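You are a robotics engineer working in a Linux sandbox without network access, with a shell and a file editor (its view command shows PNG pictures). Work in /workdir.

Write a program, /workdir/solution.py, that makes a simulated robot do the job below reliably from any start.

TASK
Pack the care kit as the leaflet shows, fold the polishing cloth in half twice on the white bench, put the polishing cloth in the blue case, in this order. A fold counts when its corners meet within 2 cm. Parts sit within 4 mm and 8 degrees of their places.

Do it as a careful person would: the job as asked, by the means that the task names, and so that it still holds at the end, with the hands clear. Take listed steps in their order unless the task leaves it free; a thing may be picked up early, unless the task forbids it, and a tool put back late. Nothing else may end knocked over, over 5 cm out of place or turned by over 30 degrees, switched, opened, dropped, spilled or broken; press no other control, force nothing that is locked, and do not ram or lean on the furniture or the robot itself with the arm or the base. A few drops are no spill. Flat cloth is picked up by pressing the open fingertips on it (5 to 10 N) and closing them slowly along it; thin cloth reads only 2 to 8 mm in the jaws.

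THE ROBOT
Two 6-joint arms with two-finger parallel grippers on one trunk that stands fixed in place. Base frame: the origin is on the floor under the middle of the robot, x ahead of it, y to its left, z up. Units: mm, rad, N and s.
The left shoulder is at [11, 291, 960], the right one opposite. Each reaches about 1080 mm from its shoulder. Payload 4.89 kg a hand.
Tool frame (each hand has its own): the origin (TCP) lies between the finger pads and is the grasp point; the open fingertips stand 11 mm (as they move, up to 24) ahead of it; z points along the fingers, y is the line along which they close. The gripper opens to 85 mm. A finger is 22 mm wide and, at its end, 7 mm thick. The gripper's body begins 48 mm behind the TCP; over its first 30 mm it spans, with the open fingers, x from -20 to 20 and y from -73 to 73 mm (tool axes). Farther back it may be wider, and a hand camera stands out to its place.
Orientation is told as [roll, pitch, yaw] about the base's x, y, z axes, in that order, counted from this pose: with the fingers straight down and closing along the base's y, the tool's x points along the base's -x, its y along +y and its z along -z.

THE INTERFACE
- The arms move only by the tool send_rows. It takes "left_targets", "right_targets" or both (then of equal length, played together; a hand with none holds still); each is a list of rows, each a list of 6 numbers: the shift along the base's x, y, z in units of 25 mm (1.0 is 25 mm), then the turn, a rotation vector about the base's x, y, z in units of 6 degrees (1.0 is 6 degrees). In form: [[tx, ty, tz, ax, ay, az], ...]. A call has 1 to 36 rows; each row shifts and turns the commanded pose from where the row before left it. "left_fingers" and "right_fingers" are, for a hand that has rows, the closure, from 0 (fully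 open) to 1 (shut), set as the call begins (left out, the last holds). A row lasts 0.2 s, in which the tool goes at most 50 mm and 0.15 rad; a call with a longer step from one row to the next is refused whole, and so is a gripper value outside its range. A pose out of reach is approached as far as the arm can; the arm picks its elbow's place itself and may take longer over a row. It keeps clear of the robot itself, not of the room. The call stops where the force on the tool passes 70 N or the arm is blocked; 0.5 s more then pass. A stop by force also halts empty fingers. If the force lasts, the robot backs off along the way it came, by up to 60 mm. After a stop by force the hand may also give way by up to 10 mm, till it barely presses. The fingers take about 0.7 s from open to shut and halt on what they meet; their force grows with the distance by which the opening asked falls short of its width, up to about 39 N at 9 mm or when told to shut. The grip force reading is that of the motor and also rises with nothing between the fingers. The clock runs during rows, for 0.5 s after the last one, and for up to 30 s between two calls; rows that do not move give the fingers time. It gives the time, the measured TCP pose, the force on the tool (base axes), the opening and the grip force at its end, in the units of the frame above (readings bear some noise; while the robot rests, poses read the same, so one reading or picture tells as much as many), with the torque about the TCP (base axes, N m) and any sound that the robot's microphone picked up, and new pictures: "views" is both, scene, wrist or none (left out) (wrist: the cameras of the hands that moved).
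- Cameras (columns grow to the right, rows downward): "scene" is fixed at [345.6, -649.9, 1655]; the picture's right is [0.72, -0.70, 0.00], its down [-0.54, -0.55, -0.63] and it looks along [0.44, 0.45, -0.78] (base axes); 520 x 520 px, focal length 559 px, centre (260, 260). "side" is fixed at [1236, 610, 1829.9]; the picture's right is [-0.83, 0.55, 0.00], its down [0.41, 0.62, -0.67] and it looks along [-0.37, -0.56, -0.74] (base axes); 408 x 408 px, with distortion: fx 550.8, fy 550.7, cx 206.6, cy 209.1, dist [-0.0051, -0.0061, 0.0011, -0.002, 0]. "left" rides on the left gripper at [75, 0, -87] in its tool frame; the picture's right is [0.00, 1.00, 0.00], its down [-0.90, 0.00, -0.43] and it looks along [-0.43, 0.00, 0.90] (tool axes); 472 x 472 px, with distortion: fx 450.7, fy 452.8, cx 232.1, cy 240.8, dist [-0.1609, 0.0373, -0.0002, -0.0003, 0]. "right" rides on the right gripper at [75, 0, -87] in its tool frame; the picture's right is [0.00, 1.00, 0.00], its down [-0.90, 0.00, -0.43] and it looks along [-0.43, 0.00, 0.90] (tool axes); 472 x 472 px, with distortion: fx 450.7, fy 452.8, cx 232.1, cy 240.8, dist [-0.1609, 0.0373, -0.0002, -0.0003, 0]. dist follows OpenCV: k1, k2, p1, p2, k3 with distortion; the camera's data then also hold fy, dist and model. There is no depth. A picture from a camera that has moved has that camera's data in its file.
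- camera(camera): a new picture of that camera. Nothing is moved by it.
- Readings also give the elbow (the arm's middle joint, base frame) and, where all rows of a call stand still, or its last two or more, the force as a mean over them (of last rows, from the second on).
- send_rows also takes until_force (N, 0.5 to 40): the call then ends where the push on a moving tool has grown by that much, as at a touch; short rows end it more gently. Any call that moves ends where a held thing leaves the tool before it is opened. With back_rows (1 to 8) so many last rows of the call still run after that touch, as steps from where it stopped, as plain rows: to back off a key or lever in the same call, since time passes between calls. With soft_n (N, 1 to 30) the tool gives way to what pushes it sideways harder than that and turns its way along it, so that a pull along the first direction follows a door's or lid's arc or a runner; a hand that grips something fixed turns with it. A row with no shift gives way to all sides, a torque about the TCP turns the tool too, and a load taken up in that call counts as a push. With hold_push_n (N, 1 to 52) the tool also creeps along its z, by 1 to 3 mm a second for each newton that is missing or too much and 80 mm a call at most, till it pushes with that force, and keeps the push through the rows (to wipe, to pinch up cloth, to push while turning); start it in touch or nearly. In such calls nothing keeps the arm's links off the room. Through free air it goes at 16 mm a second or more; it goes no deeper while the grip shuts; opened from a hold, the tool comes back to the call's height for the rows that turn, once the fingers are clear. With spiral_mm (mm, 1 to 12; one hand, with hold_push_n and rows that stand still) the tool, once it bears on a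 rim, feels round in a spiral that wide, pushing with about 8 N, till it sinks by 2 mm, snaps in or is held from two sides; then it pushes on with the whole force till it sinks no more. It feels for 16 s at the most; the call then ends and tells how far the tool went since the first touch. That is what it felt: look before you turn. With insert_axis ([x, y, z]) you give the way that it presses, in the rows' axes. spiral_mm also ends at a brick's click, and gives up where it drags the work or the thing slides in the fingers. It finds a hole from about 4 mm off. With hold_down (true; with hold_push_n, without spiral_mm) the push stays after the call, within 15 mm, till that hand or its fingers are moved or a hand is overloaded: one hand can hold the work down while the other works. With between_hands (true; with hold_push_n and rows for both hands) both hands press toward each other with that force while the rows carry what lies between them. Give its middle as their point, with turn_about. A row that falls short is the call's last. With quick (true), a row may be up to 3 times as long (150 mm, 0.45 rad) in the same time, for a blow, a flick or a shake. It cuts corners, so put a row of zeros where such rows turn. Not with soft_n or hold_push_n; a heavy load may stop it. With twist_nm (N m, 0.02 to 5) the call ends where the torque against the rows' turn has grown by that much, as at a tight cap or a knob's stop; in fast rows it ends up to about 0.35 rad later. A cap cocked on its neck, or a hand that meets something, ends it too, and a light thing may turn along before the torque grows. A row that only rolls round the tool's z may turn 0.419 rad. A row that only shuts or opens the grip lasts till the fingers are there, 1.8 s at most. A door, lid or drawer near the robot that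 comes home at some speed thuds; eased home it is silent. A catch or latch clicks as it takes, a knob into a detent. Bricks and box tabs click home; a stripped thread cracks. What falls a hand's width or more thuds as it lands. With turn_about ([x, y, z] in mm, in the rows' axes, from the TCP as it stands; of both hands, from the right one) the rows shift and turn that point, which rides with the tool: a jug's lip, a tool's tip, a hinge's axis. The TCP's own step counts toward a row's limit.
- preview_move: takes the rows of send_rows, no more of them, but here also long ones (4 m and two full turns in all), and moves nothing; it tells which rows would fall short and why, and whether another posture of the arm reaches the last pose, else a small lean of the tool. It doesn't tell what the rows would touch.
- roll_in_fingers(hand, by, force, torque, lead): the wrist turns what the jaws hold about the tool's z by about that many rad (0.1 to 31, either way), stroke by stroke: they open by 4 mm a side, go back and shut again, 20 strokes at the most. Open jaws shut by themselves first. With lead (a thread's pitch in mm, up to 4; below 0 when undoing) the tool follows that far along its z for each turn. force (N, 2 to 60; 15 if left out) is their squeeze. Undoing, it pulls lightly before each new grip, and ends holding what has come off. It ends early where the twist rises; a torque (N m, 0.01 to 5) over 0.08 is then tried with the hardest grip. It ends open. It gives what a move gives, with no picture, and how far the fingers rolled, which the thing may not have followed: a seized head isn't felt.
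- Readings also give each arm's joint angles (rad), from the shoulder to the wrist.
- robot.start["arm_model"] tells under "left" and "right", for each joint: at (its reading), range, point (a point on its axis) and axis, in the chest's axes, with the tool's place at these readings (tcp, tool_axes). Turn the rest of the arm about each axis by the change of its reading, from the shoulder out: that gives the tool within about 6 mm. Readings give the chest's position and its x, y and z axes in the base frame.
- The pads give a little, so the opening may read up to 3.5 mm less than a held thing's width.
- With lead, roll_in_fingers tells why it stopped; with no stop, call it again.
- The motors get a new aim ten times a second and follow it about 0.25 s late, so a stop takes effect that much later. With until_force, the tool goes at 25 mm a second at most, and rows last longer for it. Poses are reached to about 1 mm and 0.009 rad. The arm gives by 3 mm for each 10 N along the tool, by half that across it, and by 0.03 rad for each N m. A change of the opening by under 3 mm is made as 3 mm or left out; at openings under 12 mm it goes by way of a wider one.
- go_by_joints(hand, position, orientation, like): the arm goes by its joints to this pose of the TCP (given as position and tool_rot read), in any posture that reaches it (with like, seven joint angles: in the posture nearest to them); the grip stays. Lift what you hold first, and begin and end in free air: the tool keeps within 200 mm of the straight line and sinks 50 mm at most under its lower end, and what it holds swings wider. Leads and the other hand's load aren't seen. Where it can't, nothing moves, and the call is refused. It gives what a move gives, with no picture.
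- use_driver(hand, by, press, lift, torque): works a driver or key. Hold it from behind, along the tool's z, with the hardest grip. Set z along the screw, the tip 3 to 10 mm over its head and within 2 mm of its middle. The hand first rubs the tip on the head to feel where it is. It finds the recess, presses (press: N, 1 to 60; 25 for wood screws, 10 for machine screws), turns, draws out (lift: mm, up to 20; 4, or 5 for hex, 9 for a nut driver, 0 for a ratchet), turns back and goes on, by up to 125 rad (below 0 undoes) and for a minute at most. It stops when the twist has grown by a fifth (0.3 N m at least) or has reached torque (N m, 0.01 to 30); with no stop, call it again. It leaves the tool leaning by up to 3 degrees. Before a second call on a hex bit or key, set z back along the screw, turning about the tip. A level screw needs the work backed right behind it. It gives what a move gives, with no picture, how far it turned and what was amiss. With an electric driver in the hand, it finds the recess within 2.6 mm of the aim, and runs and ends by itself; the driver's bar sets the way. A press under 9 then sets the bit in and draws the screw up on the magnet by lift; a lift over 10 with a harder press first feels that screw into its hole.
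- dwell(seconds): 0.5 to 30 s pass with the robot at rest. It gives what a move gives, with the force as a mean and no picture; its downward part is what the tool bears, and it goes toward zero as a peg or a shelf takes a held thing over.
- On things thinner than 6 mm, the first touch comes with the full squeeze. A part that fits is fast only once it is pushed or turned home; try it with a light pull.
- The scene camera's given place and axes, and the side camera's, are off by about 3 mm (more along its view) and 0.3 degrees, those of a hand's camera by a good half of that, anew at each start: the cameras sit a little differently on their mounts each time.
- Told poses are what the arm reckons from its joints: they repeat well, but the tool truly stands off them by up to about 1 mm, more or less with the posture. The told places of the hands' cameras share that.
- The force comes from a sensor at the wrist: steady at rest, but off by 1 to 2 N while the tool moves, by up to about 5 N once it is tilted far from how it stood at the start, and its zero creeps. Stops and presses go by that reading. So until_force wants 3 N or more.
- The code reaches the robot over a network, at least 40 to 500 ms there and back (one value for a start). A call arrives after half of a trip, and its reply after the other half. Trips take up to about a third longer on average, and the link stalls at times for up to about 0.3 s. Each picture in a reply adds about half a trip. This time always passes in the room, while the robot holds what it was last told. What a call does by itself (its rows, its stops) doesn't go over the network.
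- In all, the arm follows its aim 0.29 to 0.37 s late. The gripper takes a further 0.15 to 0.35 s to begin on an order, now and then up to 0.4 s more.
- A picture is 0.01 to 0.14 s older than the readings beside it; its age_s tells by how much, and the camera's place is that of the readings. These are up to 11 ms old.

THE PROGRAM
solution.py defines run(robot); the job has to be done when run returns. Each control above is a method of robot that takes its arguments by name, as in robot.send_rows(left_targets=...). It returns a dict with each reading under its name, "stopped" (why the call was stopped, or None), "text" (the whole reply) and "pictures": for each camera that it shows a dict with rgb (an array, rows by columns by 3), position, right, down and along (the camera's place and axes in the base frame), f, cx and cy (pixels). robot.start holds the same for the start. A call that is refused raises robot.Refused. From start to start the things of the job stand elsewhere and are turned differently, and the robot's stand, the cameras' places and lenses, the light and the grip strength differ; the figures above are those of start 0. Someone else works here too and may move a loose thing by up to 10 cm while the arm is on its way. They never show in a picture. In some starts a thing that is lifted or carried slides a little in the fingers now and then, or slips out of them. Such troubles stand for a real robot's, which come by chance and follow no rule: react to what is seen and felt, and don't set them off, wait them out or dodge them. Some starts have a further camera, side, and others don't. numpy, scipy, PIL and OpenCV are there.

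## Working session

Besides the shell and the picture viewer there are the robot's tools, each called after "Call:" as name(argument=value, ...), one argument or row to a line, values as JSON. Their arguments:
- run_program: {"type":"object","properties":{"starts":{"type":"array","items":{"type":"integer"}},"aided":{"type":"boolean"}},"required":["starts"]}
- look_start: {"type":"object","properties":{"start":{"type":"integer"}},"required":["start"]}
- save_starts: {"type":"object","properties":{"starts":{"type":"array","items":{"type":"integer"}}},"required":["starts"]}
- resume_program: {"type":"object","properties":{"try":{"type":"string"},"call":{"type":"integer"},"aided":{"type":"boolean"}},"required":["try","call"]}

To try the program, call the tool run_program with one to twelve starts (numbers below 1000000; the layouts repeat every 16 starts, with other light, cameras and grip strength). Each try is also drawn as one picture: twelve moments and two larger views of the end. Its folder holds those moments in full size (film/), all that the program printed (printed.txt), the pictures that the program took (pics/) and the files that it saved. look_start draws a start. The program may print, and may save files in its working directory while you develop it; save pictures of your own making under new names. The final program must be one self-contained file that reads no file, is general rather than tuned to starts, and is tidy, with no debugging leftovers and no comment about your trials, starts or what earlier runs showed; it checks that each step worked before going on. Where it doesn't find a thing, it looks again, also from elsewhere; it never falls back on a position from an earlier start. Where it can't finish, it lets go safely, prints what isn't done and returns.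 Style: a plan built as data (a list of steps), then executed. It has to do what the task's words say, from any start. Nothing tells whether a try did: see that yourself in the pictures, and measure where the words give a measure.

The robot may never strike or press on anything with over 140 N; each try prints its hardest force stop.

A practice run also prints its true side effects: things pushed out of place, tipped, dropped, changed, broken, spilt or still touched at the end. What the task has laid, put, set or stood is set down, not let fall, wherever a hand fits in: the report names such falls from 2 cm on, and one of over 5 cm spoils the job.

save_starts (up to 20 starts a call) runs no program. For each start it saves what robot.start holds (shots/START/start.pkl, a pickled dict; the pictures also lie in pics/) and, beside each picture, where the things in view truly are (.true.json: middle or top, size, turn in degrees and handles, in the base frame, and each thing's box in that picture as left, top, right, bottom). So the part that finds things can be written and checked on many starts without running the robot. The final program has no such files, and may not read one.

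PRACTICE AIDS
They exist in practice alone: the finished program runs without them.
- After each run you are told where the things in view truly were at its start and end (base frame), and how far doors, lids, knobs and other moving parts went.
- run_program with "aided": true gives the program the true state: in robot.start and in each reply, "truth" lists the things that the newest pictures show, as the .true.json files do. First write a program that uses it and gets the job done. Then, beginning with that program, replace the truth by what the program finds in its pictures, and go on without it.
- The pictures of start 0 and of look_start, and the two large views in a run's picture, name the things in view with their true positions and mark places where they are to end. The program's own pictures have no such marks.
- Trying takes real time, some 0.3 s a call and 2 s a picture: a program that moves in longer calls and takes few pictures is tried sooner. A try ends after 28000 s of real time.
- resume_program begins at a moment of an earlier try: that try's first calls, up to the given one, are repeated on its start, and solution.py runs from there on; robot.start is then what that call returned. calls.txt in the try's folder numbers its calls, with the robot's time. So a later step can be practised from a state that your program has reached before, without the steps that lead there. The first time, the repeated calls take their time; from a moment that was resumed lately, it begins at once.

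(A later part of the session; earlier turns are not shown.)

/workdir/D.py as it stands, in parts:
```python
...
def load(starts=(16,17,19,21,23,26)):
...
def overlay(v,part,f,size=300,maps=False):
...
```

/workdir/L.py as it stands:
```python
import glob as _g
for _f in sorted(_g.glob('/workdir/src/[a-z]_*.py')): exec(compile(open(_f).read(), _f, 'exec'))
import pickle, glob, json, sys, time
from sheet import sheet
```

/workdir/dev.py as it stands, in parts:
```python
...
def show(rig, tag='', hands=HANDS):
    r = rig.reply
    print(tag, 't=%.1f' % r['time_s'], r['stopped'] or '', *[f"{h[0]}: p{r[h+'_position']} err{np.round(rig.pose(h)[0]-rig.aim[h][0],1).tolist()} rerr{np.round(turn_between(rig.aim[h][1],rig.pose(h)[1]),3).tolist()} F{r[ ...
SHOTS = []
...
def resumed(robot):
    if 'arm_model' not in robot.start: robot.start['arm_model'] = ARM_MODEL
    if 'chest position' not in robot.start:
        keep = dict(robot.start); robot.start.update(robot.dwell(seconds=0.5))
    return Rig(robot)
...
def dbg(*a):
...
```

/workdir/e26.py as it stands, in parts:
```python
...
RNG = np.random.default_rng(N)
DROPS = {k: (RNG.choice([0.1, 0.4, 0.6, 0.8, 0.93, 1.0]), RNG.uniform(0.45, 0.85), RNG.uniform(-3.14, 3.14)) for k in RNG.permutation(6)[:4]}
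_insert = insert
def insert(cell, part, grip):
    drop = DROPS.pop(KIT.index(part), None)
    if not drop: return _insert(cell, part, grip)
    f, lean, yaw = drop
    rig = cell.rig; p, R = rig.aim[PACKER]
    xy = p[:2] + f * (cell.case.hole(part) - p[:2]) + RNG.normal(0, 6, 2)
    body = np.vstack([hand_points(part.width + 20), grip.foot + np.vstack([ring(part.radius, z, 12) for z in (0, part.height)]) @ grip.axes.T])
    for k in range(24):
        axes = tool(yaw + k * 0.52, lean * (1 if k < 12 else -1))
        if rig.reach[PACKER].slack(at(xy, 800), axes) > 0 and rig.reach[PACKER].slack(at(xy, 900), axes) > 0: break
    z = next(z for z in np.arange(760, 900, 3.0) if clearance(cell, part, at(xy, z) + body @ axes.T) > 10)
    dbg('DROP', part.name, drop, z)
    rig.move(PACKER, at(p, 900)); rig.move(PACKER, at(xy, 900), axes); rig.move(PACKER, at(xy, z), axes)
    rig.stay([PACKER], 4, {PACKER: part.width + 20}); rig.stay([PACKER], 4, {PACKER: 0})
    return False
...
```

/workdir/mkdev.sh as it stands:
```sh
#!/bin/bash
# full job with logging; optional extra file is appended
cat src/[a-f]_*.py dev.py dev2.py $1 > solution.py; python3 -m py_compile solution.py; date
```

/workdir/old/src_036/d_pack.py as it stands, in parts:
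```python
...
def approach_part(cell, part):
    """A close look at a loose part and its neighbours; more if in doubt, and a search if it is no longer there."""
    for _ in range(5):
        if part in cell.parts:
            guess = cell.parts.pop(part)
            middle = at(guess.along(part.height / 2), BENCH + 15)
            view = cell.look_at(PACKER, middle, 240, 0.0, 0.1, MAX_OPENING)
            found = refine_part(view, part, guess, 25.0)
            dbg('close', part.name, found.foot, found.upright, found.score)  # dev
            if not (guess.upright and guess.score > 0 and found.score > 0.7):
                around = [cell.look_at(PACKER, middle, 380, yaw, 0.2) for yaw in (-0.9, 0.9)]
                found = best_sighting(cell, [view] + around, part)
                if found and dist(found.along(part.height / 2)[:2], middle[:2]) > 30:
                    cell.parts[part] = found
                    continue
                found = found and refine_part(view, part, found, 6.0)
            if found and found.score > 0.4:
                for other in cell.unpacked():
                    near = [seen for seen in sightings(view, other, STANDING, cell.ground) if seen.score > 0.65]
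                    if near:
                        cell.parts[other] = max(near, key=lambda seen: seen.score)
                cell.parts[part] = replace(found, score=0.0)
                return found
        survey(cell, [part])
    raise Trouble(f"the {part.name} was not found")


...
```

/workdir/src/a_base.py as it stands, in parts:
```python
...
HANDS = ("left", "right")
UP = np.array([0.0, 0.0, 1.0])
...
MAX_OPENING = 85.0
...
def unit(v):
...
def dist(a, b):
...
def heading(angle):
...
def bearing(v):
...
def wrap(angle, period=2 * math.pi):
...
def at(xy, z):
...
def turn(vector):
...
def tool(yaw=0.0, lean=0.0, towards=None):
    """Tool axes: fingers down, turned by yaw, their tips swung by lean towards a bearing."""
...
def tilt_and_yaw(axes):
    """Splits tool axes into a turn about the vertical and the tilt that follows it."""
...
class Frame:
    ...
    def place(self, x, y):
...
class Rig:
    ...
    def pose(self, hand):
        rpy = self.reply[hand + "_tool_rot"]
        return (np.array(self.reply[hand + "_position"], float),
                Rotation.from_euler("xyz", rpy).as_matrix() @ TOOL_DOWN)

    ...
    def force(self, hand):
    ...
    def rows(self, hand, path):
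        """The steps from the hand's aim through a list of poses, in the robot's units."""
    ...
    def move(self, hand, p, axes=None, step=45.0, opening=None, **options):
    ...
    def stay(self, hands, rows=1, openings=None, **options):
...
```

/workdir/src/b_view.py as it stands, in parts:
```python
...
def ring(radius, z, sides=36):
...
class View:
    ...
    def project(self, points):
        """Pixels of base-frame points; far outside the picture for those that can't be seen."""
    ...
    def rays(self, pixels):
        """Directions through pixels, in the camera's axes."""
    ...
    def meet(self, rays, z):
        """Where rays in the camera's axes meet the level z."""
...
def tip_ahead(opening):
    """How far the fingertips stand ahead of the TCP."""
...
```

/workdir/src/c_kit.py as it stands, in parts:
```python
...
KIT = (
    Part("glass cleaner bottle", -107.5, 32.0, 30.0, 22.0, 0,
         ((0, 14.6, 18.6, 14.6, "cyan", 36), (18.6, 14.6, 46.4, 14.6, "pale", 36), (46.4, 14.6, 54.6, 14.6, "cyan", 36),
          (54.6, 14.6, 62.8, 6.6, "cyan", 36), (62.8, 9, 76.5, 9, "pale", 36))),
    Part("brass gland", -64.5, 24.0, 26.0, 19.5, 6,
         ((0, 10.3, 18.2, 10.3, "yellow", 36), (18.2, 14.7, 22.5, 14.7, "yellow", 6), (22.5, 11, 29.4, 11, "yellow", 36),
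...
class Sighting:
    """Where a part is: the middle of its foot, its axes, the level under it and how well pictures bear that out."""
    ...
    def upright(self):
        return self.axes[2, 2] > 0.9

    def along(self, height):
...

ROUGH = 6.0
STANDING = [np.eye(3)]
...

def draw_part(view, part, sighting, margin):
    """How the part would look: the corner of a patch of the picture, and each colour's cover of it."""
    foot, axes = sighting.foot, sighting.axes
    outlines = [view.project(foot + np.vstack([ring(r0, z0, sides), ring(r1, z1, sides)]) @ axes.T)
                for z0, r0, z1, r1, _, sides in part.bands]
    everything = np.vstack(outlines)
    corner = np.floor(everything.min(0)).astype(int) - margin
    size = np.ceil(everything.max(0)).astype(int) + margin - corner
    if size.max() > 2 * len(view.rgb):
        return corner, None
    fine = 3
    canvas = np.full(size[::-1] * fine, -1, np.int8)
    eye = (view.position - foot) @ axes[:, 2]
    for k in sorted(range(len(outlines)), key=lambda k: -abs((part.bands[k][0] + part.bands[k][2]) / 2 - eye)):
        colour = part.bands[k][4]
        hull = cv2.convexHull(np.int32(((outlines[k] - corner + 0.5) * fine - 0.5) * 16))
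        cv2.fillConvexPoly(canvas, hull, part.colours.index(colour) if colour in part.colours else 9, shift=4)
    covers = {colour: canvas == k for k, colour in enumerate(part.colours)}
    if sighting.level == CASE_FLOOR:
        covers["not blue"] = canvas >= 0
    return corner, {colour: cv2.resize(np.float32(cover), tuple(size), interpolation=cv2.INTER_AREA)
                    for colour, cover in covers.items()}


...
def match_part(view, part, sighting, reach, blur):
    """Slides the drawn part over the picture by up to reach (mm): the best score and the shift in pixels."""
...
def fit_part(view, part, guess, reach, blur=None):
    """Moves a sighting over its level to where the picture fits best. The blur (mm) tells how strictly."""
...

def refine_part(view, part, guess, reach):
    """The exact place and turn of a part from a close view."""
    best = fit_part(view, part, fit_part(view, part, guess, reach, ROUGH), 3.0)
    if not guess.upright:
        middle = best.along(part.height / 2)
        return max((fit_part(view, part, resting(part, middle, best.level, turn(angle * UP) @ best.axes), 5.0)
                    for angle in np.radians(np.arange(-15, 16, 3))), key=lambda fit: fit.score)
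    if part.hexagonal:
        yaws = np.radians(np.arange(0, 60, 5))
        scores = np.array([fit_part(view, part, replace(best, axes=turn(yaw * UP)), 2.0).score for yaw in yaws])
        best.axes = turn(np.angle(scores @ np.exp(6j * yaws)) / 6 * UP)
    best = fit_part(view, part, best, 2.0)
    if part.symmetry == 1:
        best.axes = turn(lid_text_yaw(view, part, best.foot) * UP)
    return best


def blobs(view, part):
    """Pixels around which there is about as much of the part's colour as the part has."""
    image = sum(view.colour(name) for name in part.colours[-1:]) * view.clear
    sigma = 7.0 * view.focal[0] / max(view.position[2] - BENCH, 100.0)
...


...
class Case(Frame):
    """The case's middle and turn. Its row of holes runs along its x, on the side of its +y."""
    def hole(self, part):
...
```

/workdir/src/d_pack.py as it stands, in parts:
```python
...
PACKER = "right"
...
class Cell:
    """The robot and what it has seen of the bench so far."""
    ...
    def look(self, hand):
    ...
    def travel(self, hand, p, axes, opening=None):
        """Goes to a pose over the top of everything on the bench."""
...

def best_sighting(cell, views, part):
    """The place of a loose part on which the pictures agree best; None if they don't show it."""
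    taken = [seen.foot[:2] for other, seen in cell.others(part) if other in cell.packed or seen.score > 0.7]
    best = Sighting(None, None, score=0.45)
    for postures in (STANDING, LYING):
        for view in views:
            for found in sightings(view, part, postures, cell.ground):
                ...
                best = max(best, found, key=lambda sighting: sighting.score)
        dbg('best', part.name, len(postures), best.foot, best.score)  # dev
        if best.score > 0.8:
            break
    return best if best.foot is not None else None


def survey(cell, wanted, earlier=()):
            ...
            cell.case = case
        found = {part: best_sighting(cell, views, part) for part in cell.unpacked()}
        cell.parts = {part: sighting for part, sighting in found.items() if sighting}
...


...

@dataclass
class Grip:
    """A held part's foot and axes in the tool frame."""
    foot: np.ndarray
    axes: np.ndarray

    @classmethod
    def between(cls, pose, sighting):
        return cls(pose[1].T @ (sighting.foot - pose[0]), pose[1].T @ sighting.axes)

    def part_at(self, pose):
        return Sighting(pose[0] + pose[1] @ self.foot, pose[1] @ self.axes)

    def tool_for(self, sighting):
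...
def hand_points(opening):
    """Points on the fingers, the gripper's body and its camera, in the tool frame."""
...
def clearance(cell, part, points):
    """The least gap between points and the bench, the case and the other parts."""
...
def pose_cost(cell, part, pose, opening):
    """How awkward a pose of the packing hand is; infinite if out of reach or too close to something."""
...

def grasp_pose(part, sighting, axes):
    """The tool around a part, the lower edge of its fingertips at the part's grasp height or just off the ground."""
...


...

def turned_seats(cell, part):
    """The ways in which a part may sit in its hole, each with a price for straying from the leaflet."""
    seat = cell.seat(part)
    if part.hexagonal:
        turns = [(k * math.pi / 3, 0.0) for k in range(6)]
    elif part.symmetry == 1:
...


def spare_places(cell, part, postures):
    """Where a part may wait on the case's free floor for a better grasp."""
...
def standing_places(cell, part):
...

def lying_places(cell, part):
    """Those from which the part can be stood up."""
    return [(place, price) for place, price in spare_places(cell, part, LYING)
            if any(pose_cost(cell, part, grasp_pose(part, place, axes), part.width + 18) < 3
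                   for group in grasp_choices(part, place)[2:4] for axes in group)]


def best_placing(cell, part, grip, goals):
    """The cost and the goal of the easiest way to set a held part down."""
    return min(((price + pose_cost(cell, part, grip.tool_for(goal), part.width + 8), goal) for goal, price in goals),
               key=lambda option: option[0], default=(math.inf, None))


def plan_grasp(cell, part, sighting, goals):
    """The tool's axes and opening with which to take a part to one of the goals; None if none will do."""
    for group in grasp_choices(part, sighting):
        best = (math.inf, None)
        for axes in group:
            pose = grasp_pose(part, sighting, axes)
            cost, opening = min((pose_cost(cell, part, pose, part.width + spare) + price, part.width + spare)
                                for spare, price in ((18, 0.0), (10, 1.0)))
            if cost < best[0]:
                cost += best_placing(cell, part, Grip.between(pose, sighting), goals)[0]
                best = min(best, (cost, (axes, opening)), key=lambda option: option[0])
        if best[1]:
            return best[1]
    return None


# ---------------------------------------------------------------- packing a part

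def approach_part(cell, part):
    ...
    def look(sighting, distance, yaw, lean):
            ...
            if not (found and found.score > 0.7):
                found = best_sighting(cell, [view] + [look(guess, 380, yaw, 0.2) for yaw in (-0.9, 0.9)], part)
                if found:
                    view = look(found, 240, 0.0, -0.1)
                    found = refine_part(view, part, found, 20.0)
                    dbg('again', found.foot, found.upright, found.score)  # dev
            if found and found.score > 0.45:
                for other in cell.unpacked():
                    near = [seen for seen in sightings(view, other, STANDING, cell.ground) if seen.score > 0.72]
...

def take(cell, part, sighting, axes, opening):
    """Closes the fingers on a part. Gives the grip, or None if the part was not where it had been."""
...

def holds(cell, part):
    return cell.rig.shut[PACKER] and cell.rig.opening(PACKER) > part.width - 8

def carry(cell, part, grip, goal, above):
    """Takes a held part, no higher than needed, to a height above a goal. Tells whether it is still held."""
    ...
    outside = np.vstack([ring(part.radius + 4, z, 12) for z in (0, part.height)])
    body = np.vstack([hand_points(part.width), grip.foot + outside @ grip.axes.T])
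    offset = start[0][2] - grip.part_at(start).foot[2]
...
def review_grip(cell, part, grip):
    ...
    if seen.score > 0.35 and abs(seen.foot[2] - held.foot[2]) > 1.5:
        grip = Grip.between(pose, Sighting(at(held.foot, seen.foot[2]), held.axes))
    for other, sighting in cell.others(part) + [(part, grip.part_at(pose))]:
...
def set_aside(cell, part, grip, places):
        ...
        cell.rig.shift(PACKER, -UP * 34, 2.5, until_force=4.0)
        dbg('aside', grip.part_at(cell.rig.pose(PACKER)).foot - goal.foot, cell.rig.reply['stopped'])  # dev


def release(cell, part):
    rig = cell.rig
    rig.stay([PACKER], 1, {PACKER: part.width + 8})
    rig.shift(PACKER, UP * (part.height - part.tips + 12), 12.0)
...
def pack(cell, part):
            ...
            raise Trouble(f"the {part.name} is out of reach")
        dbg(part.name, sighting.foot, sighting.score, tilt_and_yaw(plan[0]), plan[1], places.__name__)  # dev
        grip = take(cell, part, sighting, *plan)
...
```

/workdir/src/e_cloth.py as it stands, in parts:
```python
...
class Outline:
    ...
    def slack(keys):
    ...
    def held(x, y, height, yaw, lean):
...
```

View /workdir/v/a.png

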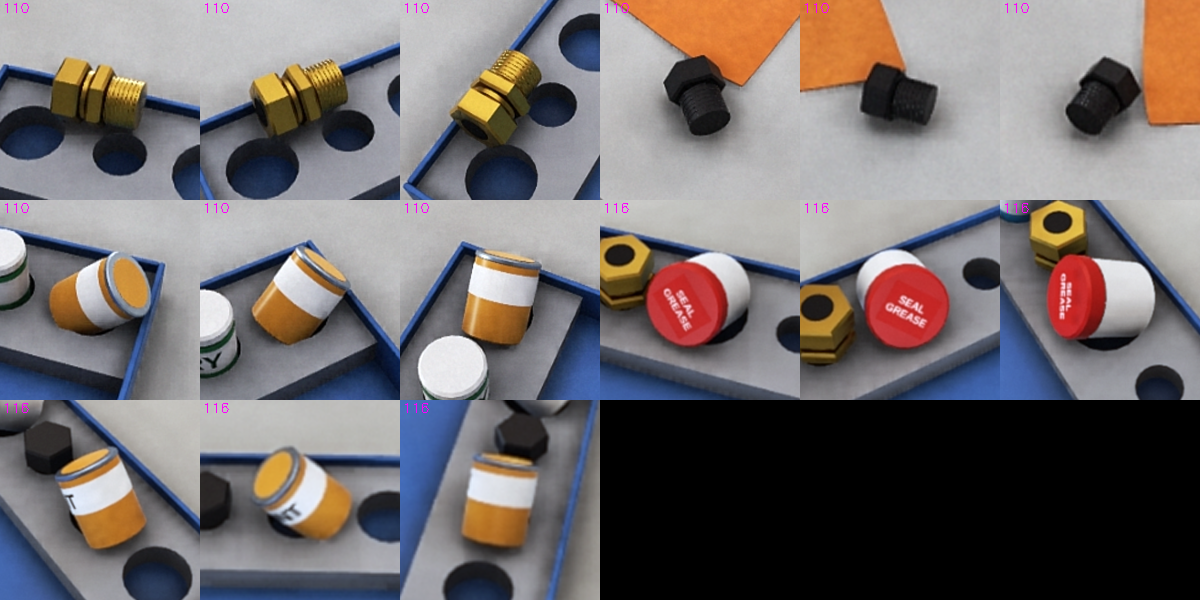

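```bash
cd /workdir && python3 - <<'E'
p='src/c_kit.py'; s=open(p).read()
s=s.replace("return self.axes[2, 2] > 0.9\n","return self.axes[2, 2] > 0.999\n")
a=s.index("ROUGH = 6.0"); b=s.index("def draw_part(")
s=s[:a]+'''def slanted(tilt, count):
    """The axes of a part tipped by this angle, for so many directions."""
    return [turn(k * 2 * math.pi / count * UP) @ turn([tilt, 0, 0]) @ turn(math.pi / 6 * UP) for k in range(count)]


STANDING = [np.eye(3)]
LYING = slanted(math.pi / 2, 24)
TOPPLED = LYING + slanted(1.0, 16) + slanted(0.5, 8)
ROUGH = 6.0


def centred(part, middle, axes, level):
    return Sighting(middle - axes[:, 2] * part.height / 2, axes, level)


def resting(part, xy, level, axes):
    """A part that stands or lies on a level, with its middle over a place."""
    return centred(part, at(xy, level + max(part.height * axes[2, 2], part.width) / 2), axes, level)


'''+s[b:]
a=s.index("def refine_part("); b=s.index("    if part.hexagonal:\n        yaws")
s=s[:a]+'''def refine_part(view, part, guess, reach):
    """The exact place and turn of a standing part from a close view."""
    best = fit_part(view, part, fit_part(view, part, guess, reach, ROUGH), 3.0)
'''+s[b:]
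s=s.replace('''def blobs(view, part):''','''def triangulate(views, part, guess, reach):
    """Moves a sighting to where the lines of sight to its best fits meet."""
    middle = guess.along(part.height / 2)
    across, wanted, scores = [0.1 * np.eye(3)], [0.1 * middle], []
    for view in views:
        score, shift = match_part(view, part, guess, reach, ROUGH)
        ray = unit(view.axes @ view.rays([view.project(middle) + shift])[0])
        across.append(max(score, 0.0) ** 2 * (np.eye(3) - np.outer(ray, ray)))
        wanted.append(across[-1] @ view.position)
        scores.append(score)
    moved = np.linalg.lstsq(np.vstack(across), np.concatenate(wanted), rcond=None)[0]
    return replace(guess, foot=guess.foot + moved - middle, score=float(np.mean(scores)))


def refine_toppled(views, part, guess):
    """The place and slant of a toppled part on which several views agree best."""
    best = triangulate(views, part, triangulate(views, part, guess, 15.0), 4.0)
    for step in (0.24, 0.24, 0.12, 0.12, 0.12, 0.06, 0.06):
        middle, hinge = best.along(part.height / 2), unit(np.cross(UP, best.axes[:, 2]))
        tries = [centred(part, middle, turn(step * axis) @ best.axes, best.level) for axis in (UP, -UP, hinge, -hinge)]
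        best = max((triangulate(views, part, seen, 6.0) for seen in tries + [best]), key=lambda fit: fit.score)
    return best


def blobs(view, part):''')
open(p,'w').write(s)

p='src/d_pack.py'; s=open(p).read()
s=s.replace("for postures in (STANDING, LYING):","for postures in (STANDING, TOPPLED):")
a=s.index("@dataclass\nclass Grip"); b=s.index("    def part_at(self")
s=s[:a]+'''@dataclass
class Grip:
    """A held part's foot and axes in the tool frame, and its width between the fingers."""
    foot: np.ndarray
    axes: np.ndarray
    width: float

    @classmethod
    def between(cls, pose, sighting, width):
        return cls(pose[1].T @ (sighting.foot - pose[0]), pose[1].T @ sighting.axes, width)

'''+s[b:]
a=s.index("def grasp_pose("); b=s.index("def turned_seats(")
s=s[:a]+'''def grip_at(sighting, lowest, axes, width):
    """The grip with these tool axes that has the lower edge of the fingertips level with a point."""
    p = lowest + UP * (np.abs(axes[2]) @ [11, width / 2 + 8, 8]) - axes[:, 2] * (tip_ahead(width) - 8)
    return Grip.between((p, axes), sighting, width)


def toppled_grips(part, sighting, depth, lean, roll=0.0):
    """Grips across a toppled part, the fingertips up to a depth under its axis and leaning towards its foot."""
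    footward, point = bearing(-sighting.axes[:, 2]), sighting.along(0.65 * part.height)
    lowest = at(point, max(point[2] - depth, sighting.level + 3))
    return [grip_at(sighting, lowest, turn(roll * sighting.axes[:, 2]) @ tool(footward + flip, lean, footward), part.width)
            for flip in (0, math.pi)]


def grip_choices(part, sighting):
    """Grips on a part, in groups from the plainest on. The last take it by its ends, as beside a wall."""
    if sighting.upright:
        yaws = np.arange(6) * math.pi / 3 + math.pi / 6 if part.hexagonal else np.arange(24) * math.pi / 12
        return [[grip_at(sighting, sighting.along(part.tips), tool(sighting.yaw + yaw, lean), part.width) for yaw in yaws]
                for lean in (0.0, 0.12, 0.24, 0.36, 0.5)]
    slants = [(lean, 0.0) for lean in (0.0, 0.3, 0.66, 0.9, 0.78, -0.3, -0.55)]
    slants += [(lean, roll) for lean in (0.0, 0.3, -0.3) for roll in (0.3, -0.3)]
    groups = [toppled_grips(part, sighting, depth, *slant) for depth in (13, 7) for slant in slants]
    if sighting.axes[2, 2] < 0.25:
        across, middle = bearing(sighting.axes[:, 2]) + math.pi / 2, sighting.along(part.height / 2) - 5 * UP
        groups += [[grip_at(sighting, middle + at(aside * heading(across), 0), tool(across + flip, lean, across), part.height)
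                    for flip in (0, math.pi) for aside in (0, 4, -4)] for lean in (0.0, 0.3, -0.3)]
    return groups


'''+s[b:]
a=s.index("def lying_places("); b=s.index("# ---------------------------------------------------------------- packing a part")
s=s[:a]+'''def lying_places(cell, part):
    """Those from which the part can be stood up."""
    return [(place, price) for place, price in spare_places(cell, part, LYING[::2])
            if any(pose_cost(cell, part, grip.tool_for(place), part.width + 18) < 3
                   for lean in (0.66, 0.9) for grip in toppled_grips(part, place, 13, lean))]


def best_placing(cell, part, grip, goals):
    """The cost and the goal of the easiest way to set a held part down."""
    return min(((price + pose_cost(cell, part, grip.tool_for(goal), grip.width + 8), goal) for goal, price in goals),
               key=lambda option: option[0], default=(math.inf, None))


def plan_grasp(cell, part, sighting, goals):
    """The grip and the opening with which to take a part to one of the goals; None if none will do."""
    for group in grip_choices(part, sighting):
        least, plan = math.inf, None
        for grip in group:
            for spare, price in ((18, 0.0), (10, 1.0)):
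                opening = min(grip.width + spare, MAX_OPENING)
                cost = price + pose_cost(cell, part, grip.tool_for(sighting), opening)
                if cost < least:
                    cost += best_placing(cell, part, grip, goals)[0]
                if cost < least:
                    least, plan = cost, (grip, opening)
        if plan:
            return plan
    return None


'''+s[b:]
s=s.replace('''                found = best_sighting(cell, [view] + [look(guess, 380, yaw, 0.2) for yaw in (-0.9, 0.9)], part)
                if found:
                    view = look(found, 240, 0.0, -0.1)
                    found = refine_part(view, part, found, 20.0)
                    dbg('again', found.foot, found.upright, found.score)  # dev
''','''                around = [look(guess, 380, yaw, 0.2) for yaw in (-0.9, 0.9)]
                found = best_sighting(cell, [view] + around, part)
                if found:
                    view = look(found, 240, 0.0, 0.1)
                    found = (refine_part(view, part, found, 20.0) if found.upright else
                             fit_part(view, part, refine_toppled([view] + around, part, found), 15.0))
                    dbg('again', found.foot, np.degrees(np.arccos(found.axes[2, 2])), found.score)  # dev
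''')
s=s.replace("            if found and found.score > 0.45:\n","            if found and found.score > 0.4:\n")
a=s.index("def take("); b=s.index("def carry(")
s=s[:a]+'''def take(cell, part, sighting, grip, opening):
    """Closes the fingers on a part. Gives the true grip, or None if the part was not where it had been."""
    rig = cell.rig
    rise = UP * ((part.height - part.tips if sighting.upright else part.width) + 14)
    p, axes = grip.tool_for(sighting)
    cell.travel(PACKER, p + rise, axes, opening)
    if sighting.upright:
        close = refine_part(cell.look(PACKER), part, sighting, 6.0)
        dbg('pre', close.foot - sighting.foot, close.score, np.degrees(wrap(close.yaw - sighting.yaw, math.pi / 3)))  # dev
        if close.score < 0.45 or dist(close.foot, sighting.foot) > 6:
            return None
        swing = wrap(close.yaw - sighting.yaw, math.pi / 3) if part.hexagonal else 0.0
        p, axes = grip.tool_for(Sighting(close.foot, turn(swing * UP) @ sighting.axes))
        sighting = close
    rig.move(PACKER, p + rise * 0.8, axes)
    if not rig.move(PACKER, p, axes, 5.0, until_force=6.0):
        dbg('touch', rig.pose(PACKER)[0] - p, rig.reply['stopped'][:30] if rig.reply['stopped'] else None)  # dev
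        rig.shift(PACKER, rise)
        return None
    if sighting.upright:
        last = fit_part(cell.look(PACKER), part, sighting, 5.0)
        dbg('at', last.foot - sighting.foot, last.score, rig.pose(PACKER)[0] - p)  # dev
        if last.score < 0.4 or dist(last.foot, sighting.foot) > 3:
            return None
        sighting = replace(sighting, foot=(last.foot + sighting.foot) / 2)
    rig.stay([PACKER], 1, {PACKER: 0.0})
    dbg('width', rig.opening(PACKER) - grip.width, rig.reply['right_gripper_force'], rig.force(PACKER))  # dev
    if not -4.5 < rig.opening(PACKER) - grip.width < (1.5 if sighting.upright else 5.0):
        rig.stay([PACKER], 1, {PACKER: opening})
        return None
    true = Grip.between(rig.pose(PACKER), sighting, grip.width)
    true.foot[1] = grip.foot[1]
    return true


def holds(cell):
    return cell.rig.shut[PACKER] and cell.rig.opening(PACKER) > 12


'''+s[b:]
s=s.replace("holds(cell, part)","holds(cell)")
s=s.replace("np.vstack([hand_points(part.width), grip.foot","np.vstack([hand_points(grip.width), grip.foot")
s=s.replace("Sighting(at(held.foot, seen.foot[2]), held.axes))","Sighting(at(held.foot, seen.foot[2]), held.axes), grip.width)")
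s=s.replace('''def release(cell, part):
    rig = cell.rig
    rig.stay([PACKER], 1, {PACKER: part.width + 8})''','''def release(cell, part, grip):
    rig = cell.rig
    rig.stay([PACKER], 1, {PACKER: grip.width + 8})''')
s=s.replace("        release(cell, part)\n","        release(cell, part, grip)\n")
s=s.replace("tilt_and_yaw(plan[0]), plan[1]","tilt_and_yaw(plan[0].tool_for(sighting)[1]), plan[0].width, plan[1]")
s=s.replace("cell.rig.reply['stopped'])  # dev\n\n\ndef release","bool(cell.rig.reply['stopped']))  # dev\n\n\ndef release")
open(p,'w').write(s)
E
cat > t17.py <<'E'
from t13 import *
C=[c for f in sys.argv[1:] for c in pickle.load(open(f,'rb'))]; rows=[]
P={p.name:p for p in KIT}
import dev as DV
class FR:
    start={'chest position':[0,0,960],'arm_model':DV.ARM_MODEL,**{h+k:[0,0,0] for h in HANDS for k in ('_position','_tool_rot')}}
for s,t,W,case in C:
    for v in W: v.maps={}
    part=P[t['name']]; c=np.array(t['centre']); cell=Cell(FR()); cell.case=case; t0=time.time()
    cell.packed=list(KIT[:KIT.index(part)])
    b=best_sighting(cell,W,part)
    if b is None: print(s,t['name'][:8],t['tilt'],c,None); continue
    f=refine_part(W[0],part,b,6.0) if b.upright else refine_toppled(W,part,b); t1=time.time()
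    for places in (turned_seats, standing_places, lying_places)[not f.upright:]:
        plan=plan_grasp(cell,part,f,places(cell,part))
        if plan: break
    print(s,t['name'][:8],t['tilt'],c,'lvl',b.level,'tilt %.0f>%.0f'%tuple(np.degrees(np.arccos([b.axes[2,2],f.axes[2,2]]))),np.round(f.along(part.height/2)-c,1),'%.2f>%.2f'%(b.score,f.score),'%.1fs %.1fs'%(t1-t0,time.time()-t1),plan and (places.__name__[:5],np.round(tilt_and_yaw(plan[0].tool_for(f)[1])[0],2).tolist(),plan[0].width,plan[1]))
    try: rows.append(np.hstack([overlay(v,part,f,130,maps=(i==2)) for i,v in enumerate(W)]))
    except Exception as e: print(e)
while len(rows)%4: rows.append(rows[0]*0)
cv2.imwrite('v/a.png',np.vstack([np.hstack(rows[i:i+4]) for i in range(0,len(rows),4)])[:,:,::-1])
E
sed -i 's/^import dev as DV/class DV: ARM_MODEL=eval([l for l in open("dev.py") if l.startswith("ARM_MODEL")][0][12:])/' t17.py
python3 t17.py tilted.pkl lying.pkl
python3 - <<'E'
import re,glob,collections,numpy as np
D=collections.defaultdict(list)
for f in glob.glob('/workdir/runs/03[2-8]_*/log.txt'):
    cur=None
    for l in open(f):
        m=re.match(r'(glass|brass|grease|stopping|drying|touch)\D* \[.*?\] (\S+) .*turned_seats',l)
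        if m: cur=m.group(1); D[cur,'close'].append(float(m.group(2))); continue
        if 'places' in l: cur=None
        m=re.match(r'(pre|at|held|seated) \[.*?\] (\S+)',l)
        if m and cur: D[cur,m.group(1)].append(float(m.group(2)))
for p in ('glass','brass','grease','stopping','drying','touch'):
    print(p,*['%s %s'%(k,np.percentile([x for x in D[p,k] if x>0.2],[0,5,50]).round(2)) for k in ('close','pre','at','held','seated')])
E
```

```text
110 brass gl 90 [ 688. -225.  771.] lvl 760.0 tilt 90>87 [0.8 0.3 1.9] 0.54>0.57 5.0s 0.1s None
110 stopping 90 [561.  -4. 752.] lvl 740.0 tilt 90>93 [ 0.  -0.7  0.1] 0.81>0.83 9.8s 0.2s ('stand', [-0.55, 0.36, 0.0], 23.0, 41.0)
110 touch-up 47 [ 866. -295.  766.] lvl 760.0 tilt 57>47 [ 0.1 -0.6  3. ] 0.58>0.75 2.8s 0.0s ('stand', [-0.0, -0.0, 0.0], 29.5, 47.5)
116 grease t 58 [ 838. -550.  768.] lvl 760.0 tilt 57>57 [ 0.5 -1.1  0.5] 0.78>0.89 2.7s 0.1s None
116 touch-up 42 [ 754. -586.  772.] None
48 glass cl 90 [ 938. -150.  755.] lvl 740.0 tilt 90>90 [-1.3  0.7  2.1] 0.85>0.86 2.5s 0.1s ('stand', [-0.22, -0.36, 0.0], 30.0, 48.0)
50 drying c 90 [ 669. -186.  753.] lvl 740.0 tilt 90>90 [-1.7  1.   3.8] 0.77>0.85 1.6s 0.2s ('stand', [-0.61, -0.25, 0.0], 26.0, 44.0)
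52 brass gl 90 [ 767. -431.  757.] lvl 744.0 tilt 90>87 [-1.  -0.2  2.6] 0.57>0.58 4.8s 0.2s ('stand', [-0.66, -0.0, 0.0], 26.0, 44.0)
53 grease t 0 [ 894. -115.  758.] lvl 740.0 tilt 0>0 [0.2 0.  0.4] 0.94>0.86 0.2s 0.0s ('turne', [0.0, -0.0, 0.0], 36.0, 54.0)
55 touch-up 0 [ 655. -502.  762.] lvl 744.0 tilt 0>0 [ 0.7 -0.8  1.1] 0.86>0.87 0.3s 0.3s ('turne', [0.0, -0.0, 0.0], 29.5, 47.5)
57 glass cl 90 [1016. -256.  755.] lvl 740.0 tilt 90>93 [-0.  -0.5  1.5] 0.73>0.89 2.2s 0.3s ('lying', [0.51, -0.22, 0.0], 30.0, 48.0)
57 stopping 82 [ 770. -477.  755.] lvl 744.0 tilt 90>87 [-1.2 -0.7  1.4] 0.63>0.60 8.3s 0.2s ('stand', [-0.33, 0.57, 0.0], 23.0, 41.0)
61 brass gl 90 [ 718. -179.  753.] lvl 740.0 tilt 90>90 [ 0.7 -0.5  0.5] 0.75>0.78 9.2s 0.2s ('stand', [-0.64, -0.17, 0.0], 26.0, 44.0)
61 drying c 90 [ 847. -424.  757.] lvl 744.0 tilt 90>100 [ 0.4 -0.4  2.8] 0.62>0.72 2.6s 0.8s ('stand', [-0.9, -0.0, 0.0], 26.0, 44.0)
63 stopping 90 [ 528. -147.  752.] lvl 740.0 tilt 90>87 [ 0.5 -1.5  0.2] 0.81>0.83 7.1s 0.2s ('stand', [-0.55, -0.36, 0.0], 23.0, 41.0)
73 grease t 0 [ 900. -221.  758.] lvl 740.0 tilt 0>0 [ 0.8 -0.3  0.4] 0.95>0.86 0.2s 0.0s ('turne', [0.0, -0.0, 0.0], 36.0, 54.0)
73 touch-up 89 [ 877. -104.  755.] None
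77 glass cl 90 [ 846. -405.  759.] lvl 744.0 tilt 90>90 [-0.4  0.2  2.6] 0.80>0.79 4.1s 0.1s ('stand', [-0.3, -0.0, 0.0], 30.0, 48.0)
77 stopping 90 [ 633. -272.  752.] lvl 740.0 tilt 90>90 [-0.6 -0.7  0.2] 0.75>0.86 13.7s 1.6s ('lying', [-0.0, -0.0, 0.0], 23.0, 41.0)
89 brass gl 90 [ 773. -467.  757.] lvl 744.0 tilt 90>93 [-0.1 -1.5  2.2] 0.48>0.54 2.9s 0.2s ('stand', [-0.9, -0.05, 0.0], 26.0, 44.0)
89 drying c 90 [ 712. -204.  753.] lvl 740.0 tilt 90>93 [ 0.4 -0.1  2.9] 0.77>0.83 1.5s 0.2s ('stand', [-0.66, -0.04, 0.0], 26.0, 44.0)
93 grease t 0 [ 856. -451.  762.] lvl 744.0 tilt 0>0 [ 1.5 -0.9  0.4] 0.79>0.81 1.5s 0.0s ('turne', [0.0, -0.0, 0.0], 36.0, 54.0)
93 touch-up 0 [ 783. -198.  758.] lvl 740.0 tilt 0>0 [-0.2 -0.5  1.1] 0.91>0.86 0.3s 0.3s ('turne', [0.0, -0.0, 0.0], 29.5, 47.5)
00 grease t 90 [ 841 -364  762] lvl 744.0 tilt 90>87 [0.3 0.1 2.9] 0.60>0.71 2.3s 0.1s ('stand', [0.26, -0.61, 0.0], 36.0, 54.0)
glass close [0.75 0.77 0.85] pre [0.76 0.8  0.87] at [0.66 0.66 0.79] held [0.59 0.63 0.84] seated [0.68 0.7  0.76]
brass close [0.61 0.62 0.77] pre [0.74 0.76 0.85] at [0.63 0.66 0.72] held [0.59 0.6  0.68] seated [0.66 0.66 0.74]
grease close [0.4  0.6  0.84] pre [0.44 0.59 0.81] at [0.43 0.76 0.8 ] held [0.65 0.67 0.74] seated [0.22 0.29 0.8 ]
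stopping close [0.69 0.82 0.87] pre [0.7  0.87 0.93] at [0.73 0.8  0.89] held [0.59 0.59 0.66] seated [0.67 0.71 0.77]
drying close [0.55 0.6  0.78] pre [0.57 0.65 0.78] at [0.68 0.68 0.76] held [0.71 0.73 0.8 ] seated [0.71 0.77 0.81]
touch close [0.73 0.83 0.9 ] pre [0.81 0.88 0.91] at [0.85 0.87 0.9 ] held [0.84 0.85 0.89] seated [0.28 0.59 0.85]
```

View /workdir/v/a.png

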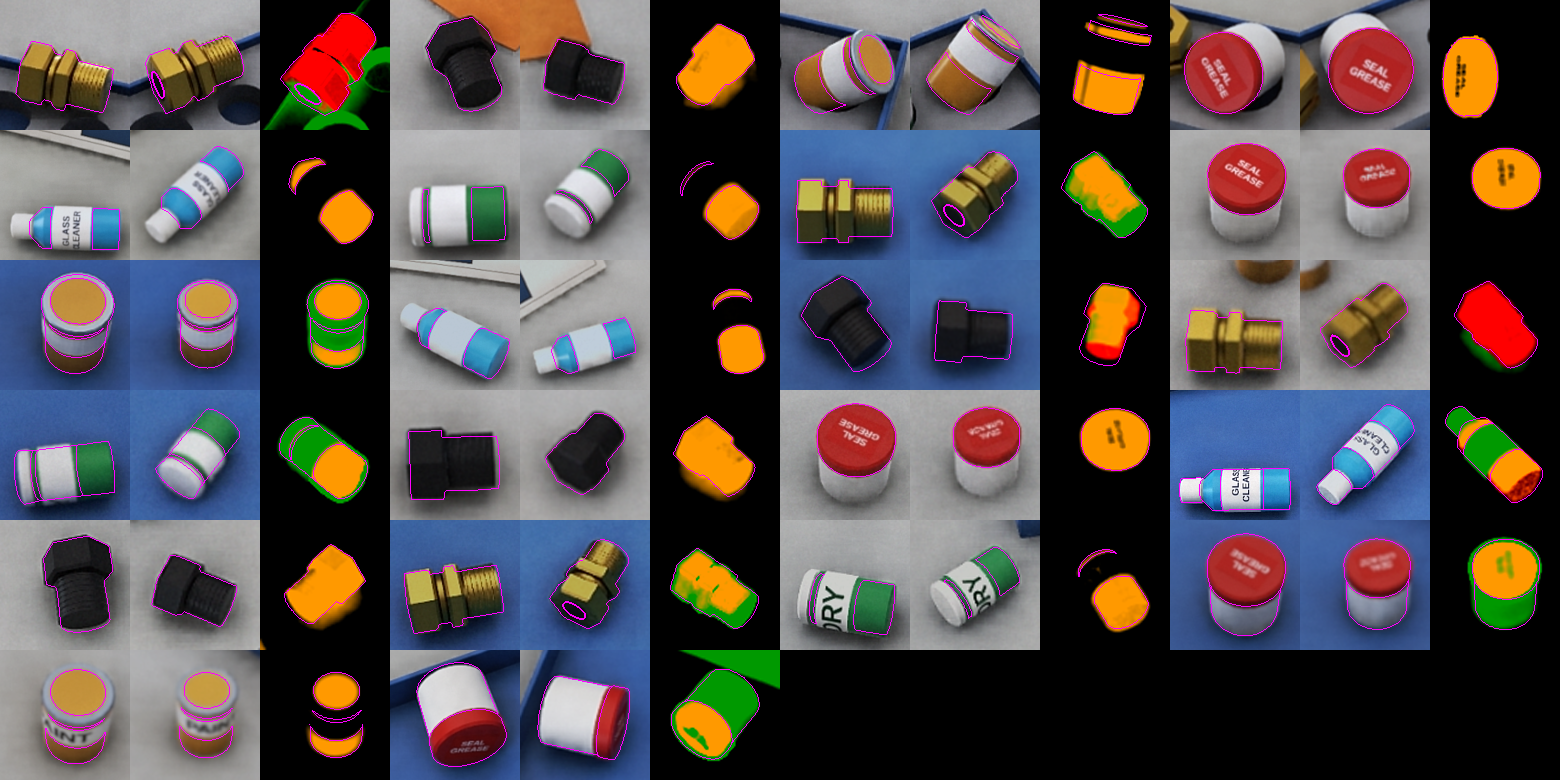

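```bash
cd /workdir && cat > t21.py <<'E'
from t13 import *
exec(open('t17.py').read().split('for s,t,W')[0].replace('sys.argv[1:]',"['tilted.pkl']"))
s,t,W,case=C[3]; part=KIT[2]; cell=Cell(FR()); cell.case=case; cell.packed=list(KIT[:2])
f=refine_toppled(W,part,best_sighting(cell,W,part))
print(np.degrees(wrap(bearing(f.axes[:,2])-case.yaw)))
for lean in (-0.55,-.3,0,.3,.66,.9):
  for g in toppled_grips(part,f,13,lean):
    p,R=g.tool_for(f); print(lean,'%.0f'%cell.rig.reach['right'].slack(p,R),[round(clearance(cell,part,p+hand_points(36+k)@R.T),1) for k in (6,10,18)], '%.1f'%best_placing(cell,part,g,standing_places(cell,part))[0])
# how often is there a plan for a part wedged in its own hole, or lying anywhere in the case
rng=np.random.default_rng(0)
for k,part in enumerate(KIT):
    cell.packed=list(KIT[:k]); ok=[]; ok2=[]
    for i in range(24):
        cell.case=Case(np.array([rng.uniform(650,840),rng.uniform(-460,-360)]),rng.uniform(-3.14,3.14))
        ax=turn(rng.uniform(0,6.28)*UP)@slanted(rng.uniform(.7,1.1),1)[0]
        f=centred(part,at(cell.case.hole(part)+ax[:2,2]*(part.height/2-13),766+part.height/2*ax[2,2]-9),ax,760.)
        body=f.foot+np.vstack([ring(part.radius,z,12) for z in np.linspace(part.height/2,part.height,4)])@ax.T
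        if clearance(cell,part,body[body[:,2]>766])<0: continue
        ok.append(any(plan_grasp(cell,part,f,pl(cell,part)) for pl in (standing_places,lying_places)))
    for i in range(16):
        cell.case=Case(np.array([rng.uniform(650,840),rng.uniform(-460,-360)]),rng.uniform(-3.14,3.14))
        side=i%4; r=part.radius+0.5
        xy=[(130-r,rng.uniform(-100,40)),(r-130,rng.uniform(-100,40)),(rng.uniform(-90,90),81-r),(rng.uniform(-90,90),r-140)][side]
        ax=turn((cell.case.yaw+(side>1)*np.pi/2+rng.integers(2)*np.pi)*UP)@LYING[0]
        f=resting(part,cell.case.place(*xy),744.,ax)
        ok2.append(any(plan_grasp(cell,part,f,pl(cell,part)) for pl in (standing_places,lying_places)))
    print(part.name,'wedged %d/%d'%(sum(ok),len(ok)),'by a wall',''.join('.x'[not o] for o in ok2))
E
time python3 t21.py
```

```text
-101.10941112906704
-0.55 66 [-5.8, -7.8, -11.7] inf
-0.55 66 [-5.8, -7.8, -11.7] inf
-0.3 98 [-5.7, -7.7, -11.2] inf
-0.3 98 [-5.7, -7.7, -11.2] inf
0 131 [-5.6, -7.6, -11.2] 1.1
0 131 [-5.6, -7.6, -11.2] inf
0.3 157 [-5.8, -7.8, -11.8] 0.7
0.3 157 [-5.8, -7.8, -11.8] 1.3
0.66 161 [-5.8, -7.8, -11.2] 0.6
0.66 161 [-5.8, -7.8, -11.2] 0.6
0.9 91 [-5.7, -7.6, -11.8] 0.5
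0.9 91 [-5.7, -7.6, -11.8] 0.5
glass cleaner bottle wedged 24/24 by a wall ................
brass gland wedged 19/23 by a wall ................
grease tub wedged 18/24 by a wall ................
stopping plug wedged 16/24 by a wall ................
drying capsule wedged 22/22 by a wall ................
touch-up paint pot wedged 22/24 by a wall ................
real	0m39.190s
user	0m39.316s
sys	0m0.060s
```

```bash
cd /workdir && python3 - <<'E'
p='src/d_pack.py'; s=open(p).read()
a=s.index("    groups = [toppled_grips("); b=s.index("def turned_seats(")
s=s[:a]+'''    groups = [toppled_grips(part, sighting, depth, *slant) for depth in (14, 9) for slant in slants]
    axis, middle = sighting.axes[:, 2], sighting.along(part.height / 2) - 6 * UP
    across, length = bearing(axis) + math.pi / 2, part.height * math.hypot(*axis[:2]) + part.width * abs(axis[2])
    return groups + [[grip_at(sighting, middle + at(aside * heading(across), 0), tool(across + flip, lean, across), length)
                      for flip in (0, math.pi) for aside in (0, 4, -4)] for lean in (0.0, 0.3, -0.3)]


'''+s[b:]
s=s.replace("toppled_grips(part, place, 13, lean)","toppled_grips(part, place, 14, lean)")
s=s.replace('''def best_sighting(cell, views, part):
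    """The place of a loose part on which the pictures agree best; None if they don't show it."""''','''def best_sighting(cell, views, part, enough):
    """The place of a loose part on which the pictures agree best, toppled unless it stands clearly enough; or None."""''')
s=s.replace("        if best.score > 0.8:\n","        if best.score > enough:\n")
s=s.replace("best_sighting(cell, views, part) for part","best_sighting(cell, views, part, 0.6) for part")
s=s.replace("best_sighting(cell, [view] + around, part)","best_sighting(cell, [view] + around, part, 0.85)")
s=s.replace("        dbg('best', part.name, len(postures), best.foot, best.score)  # dev\n","")
s=s.replace("    return best if best.foot is not None else None\n","    dbg('best', part.name, best.foot, best.score)  # dev\n    return best if best.foot is not None else None\n")
open(p,'w').write(s)
s=open('e26.py').read()
s=s.replace("RNG.uniform(0.45, 0.85)","RNG.uniform(0.2, 0.75)").replace("body @ axes.T) > 10","body @ axes.T) > 6").replace("rig.stay([PACKER], 4, {PACKER: 0})","rig.shift(PACKER, UP * 50); rig.stay([PACKER], 4, {PACKER: 0})")
s=s.replace("RNG.choice([0.1, 0.4, 0.6, 0.8, 0.93, 1.0])","RNG.choice([0.1, 0.4, 0.6, 0.7, 0.8, 0.93, 1.0])")
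open('e26.py','w').write(s)
E
sed -i 's/best_sighting(cell,W,part)/best_sighting(cell,W,part,0.85)/' t17.py t21.py; python3 t21.py | tail -6; ./mkdev.sh e26.py
```

```text
glass cleaner bottle wedged 24/24 by a wall ................
brass gland wedged 19/23 by a wall ................
grease tub wedged 16/24 by a wall ................
stopping plug wedged 15/24 by a wall ................
drying capsule wedged 22/22 by a wall ................
touch-up paint pot wedged 21/24 by a wall ................
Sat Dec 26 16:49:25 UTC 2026
```

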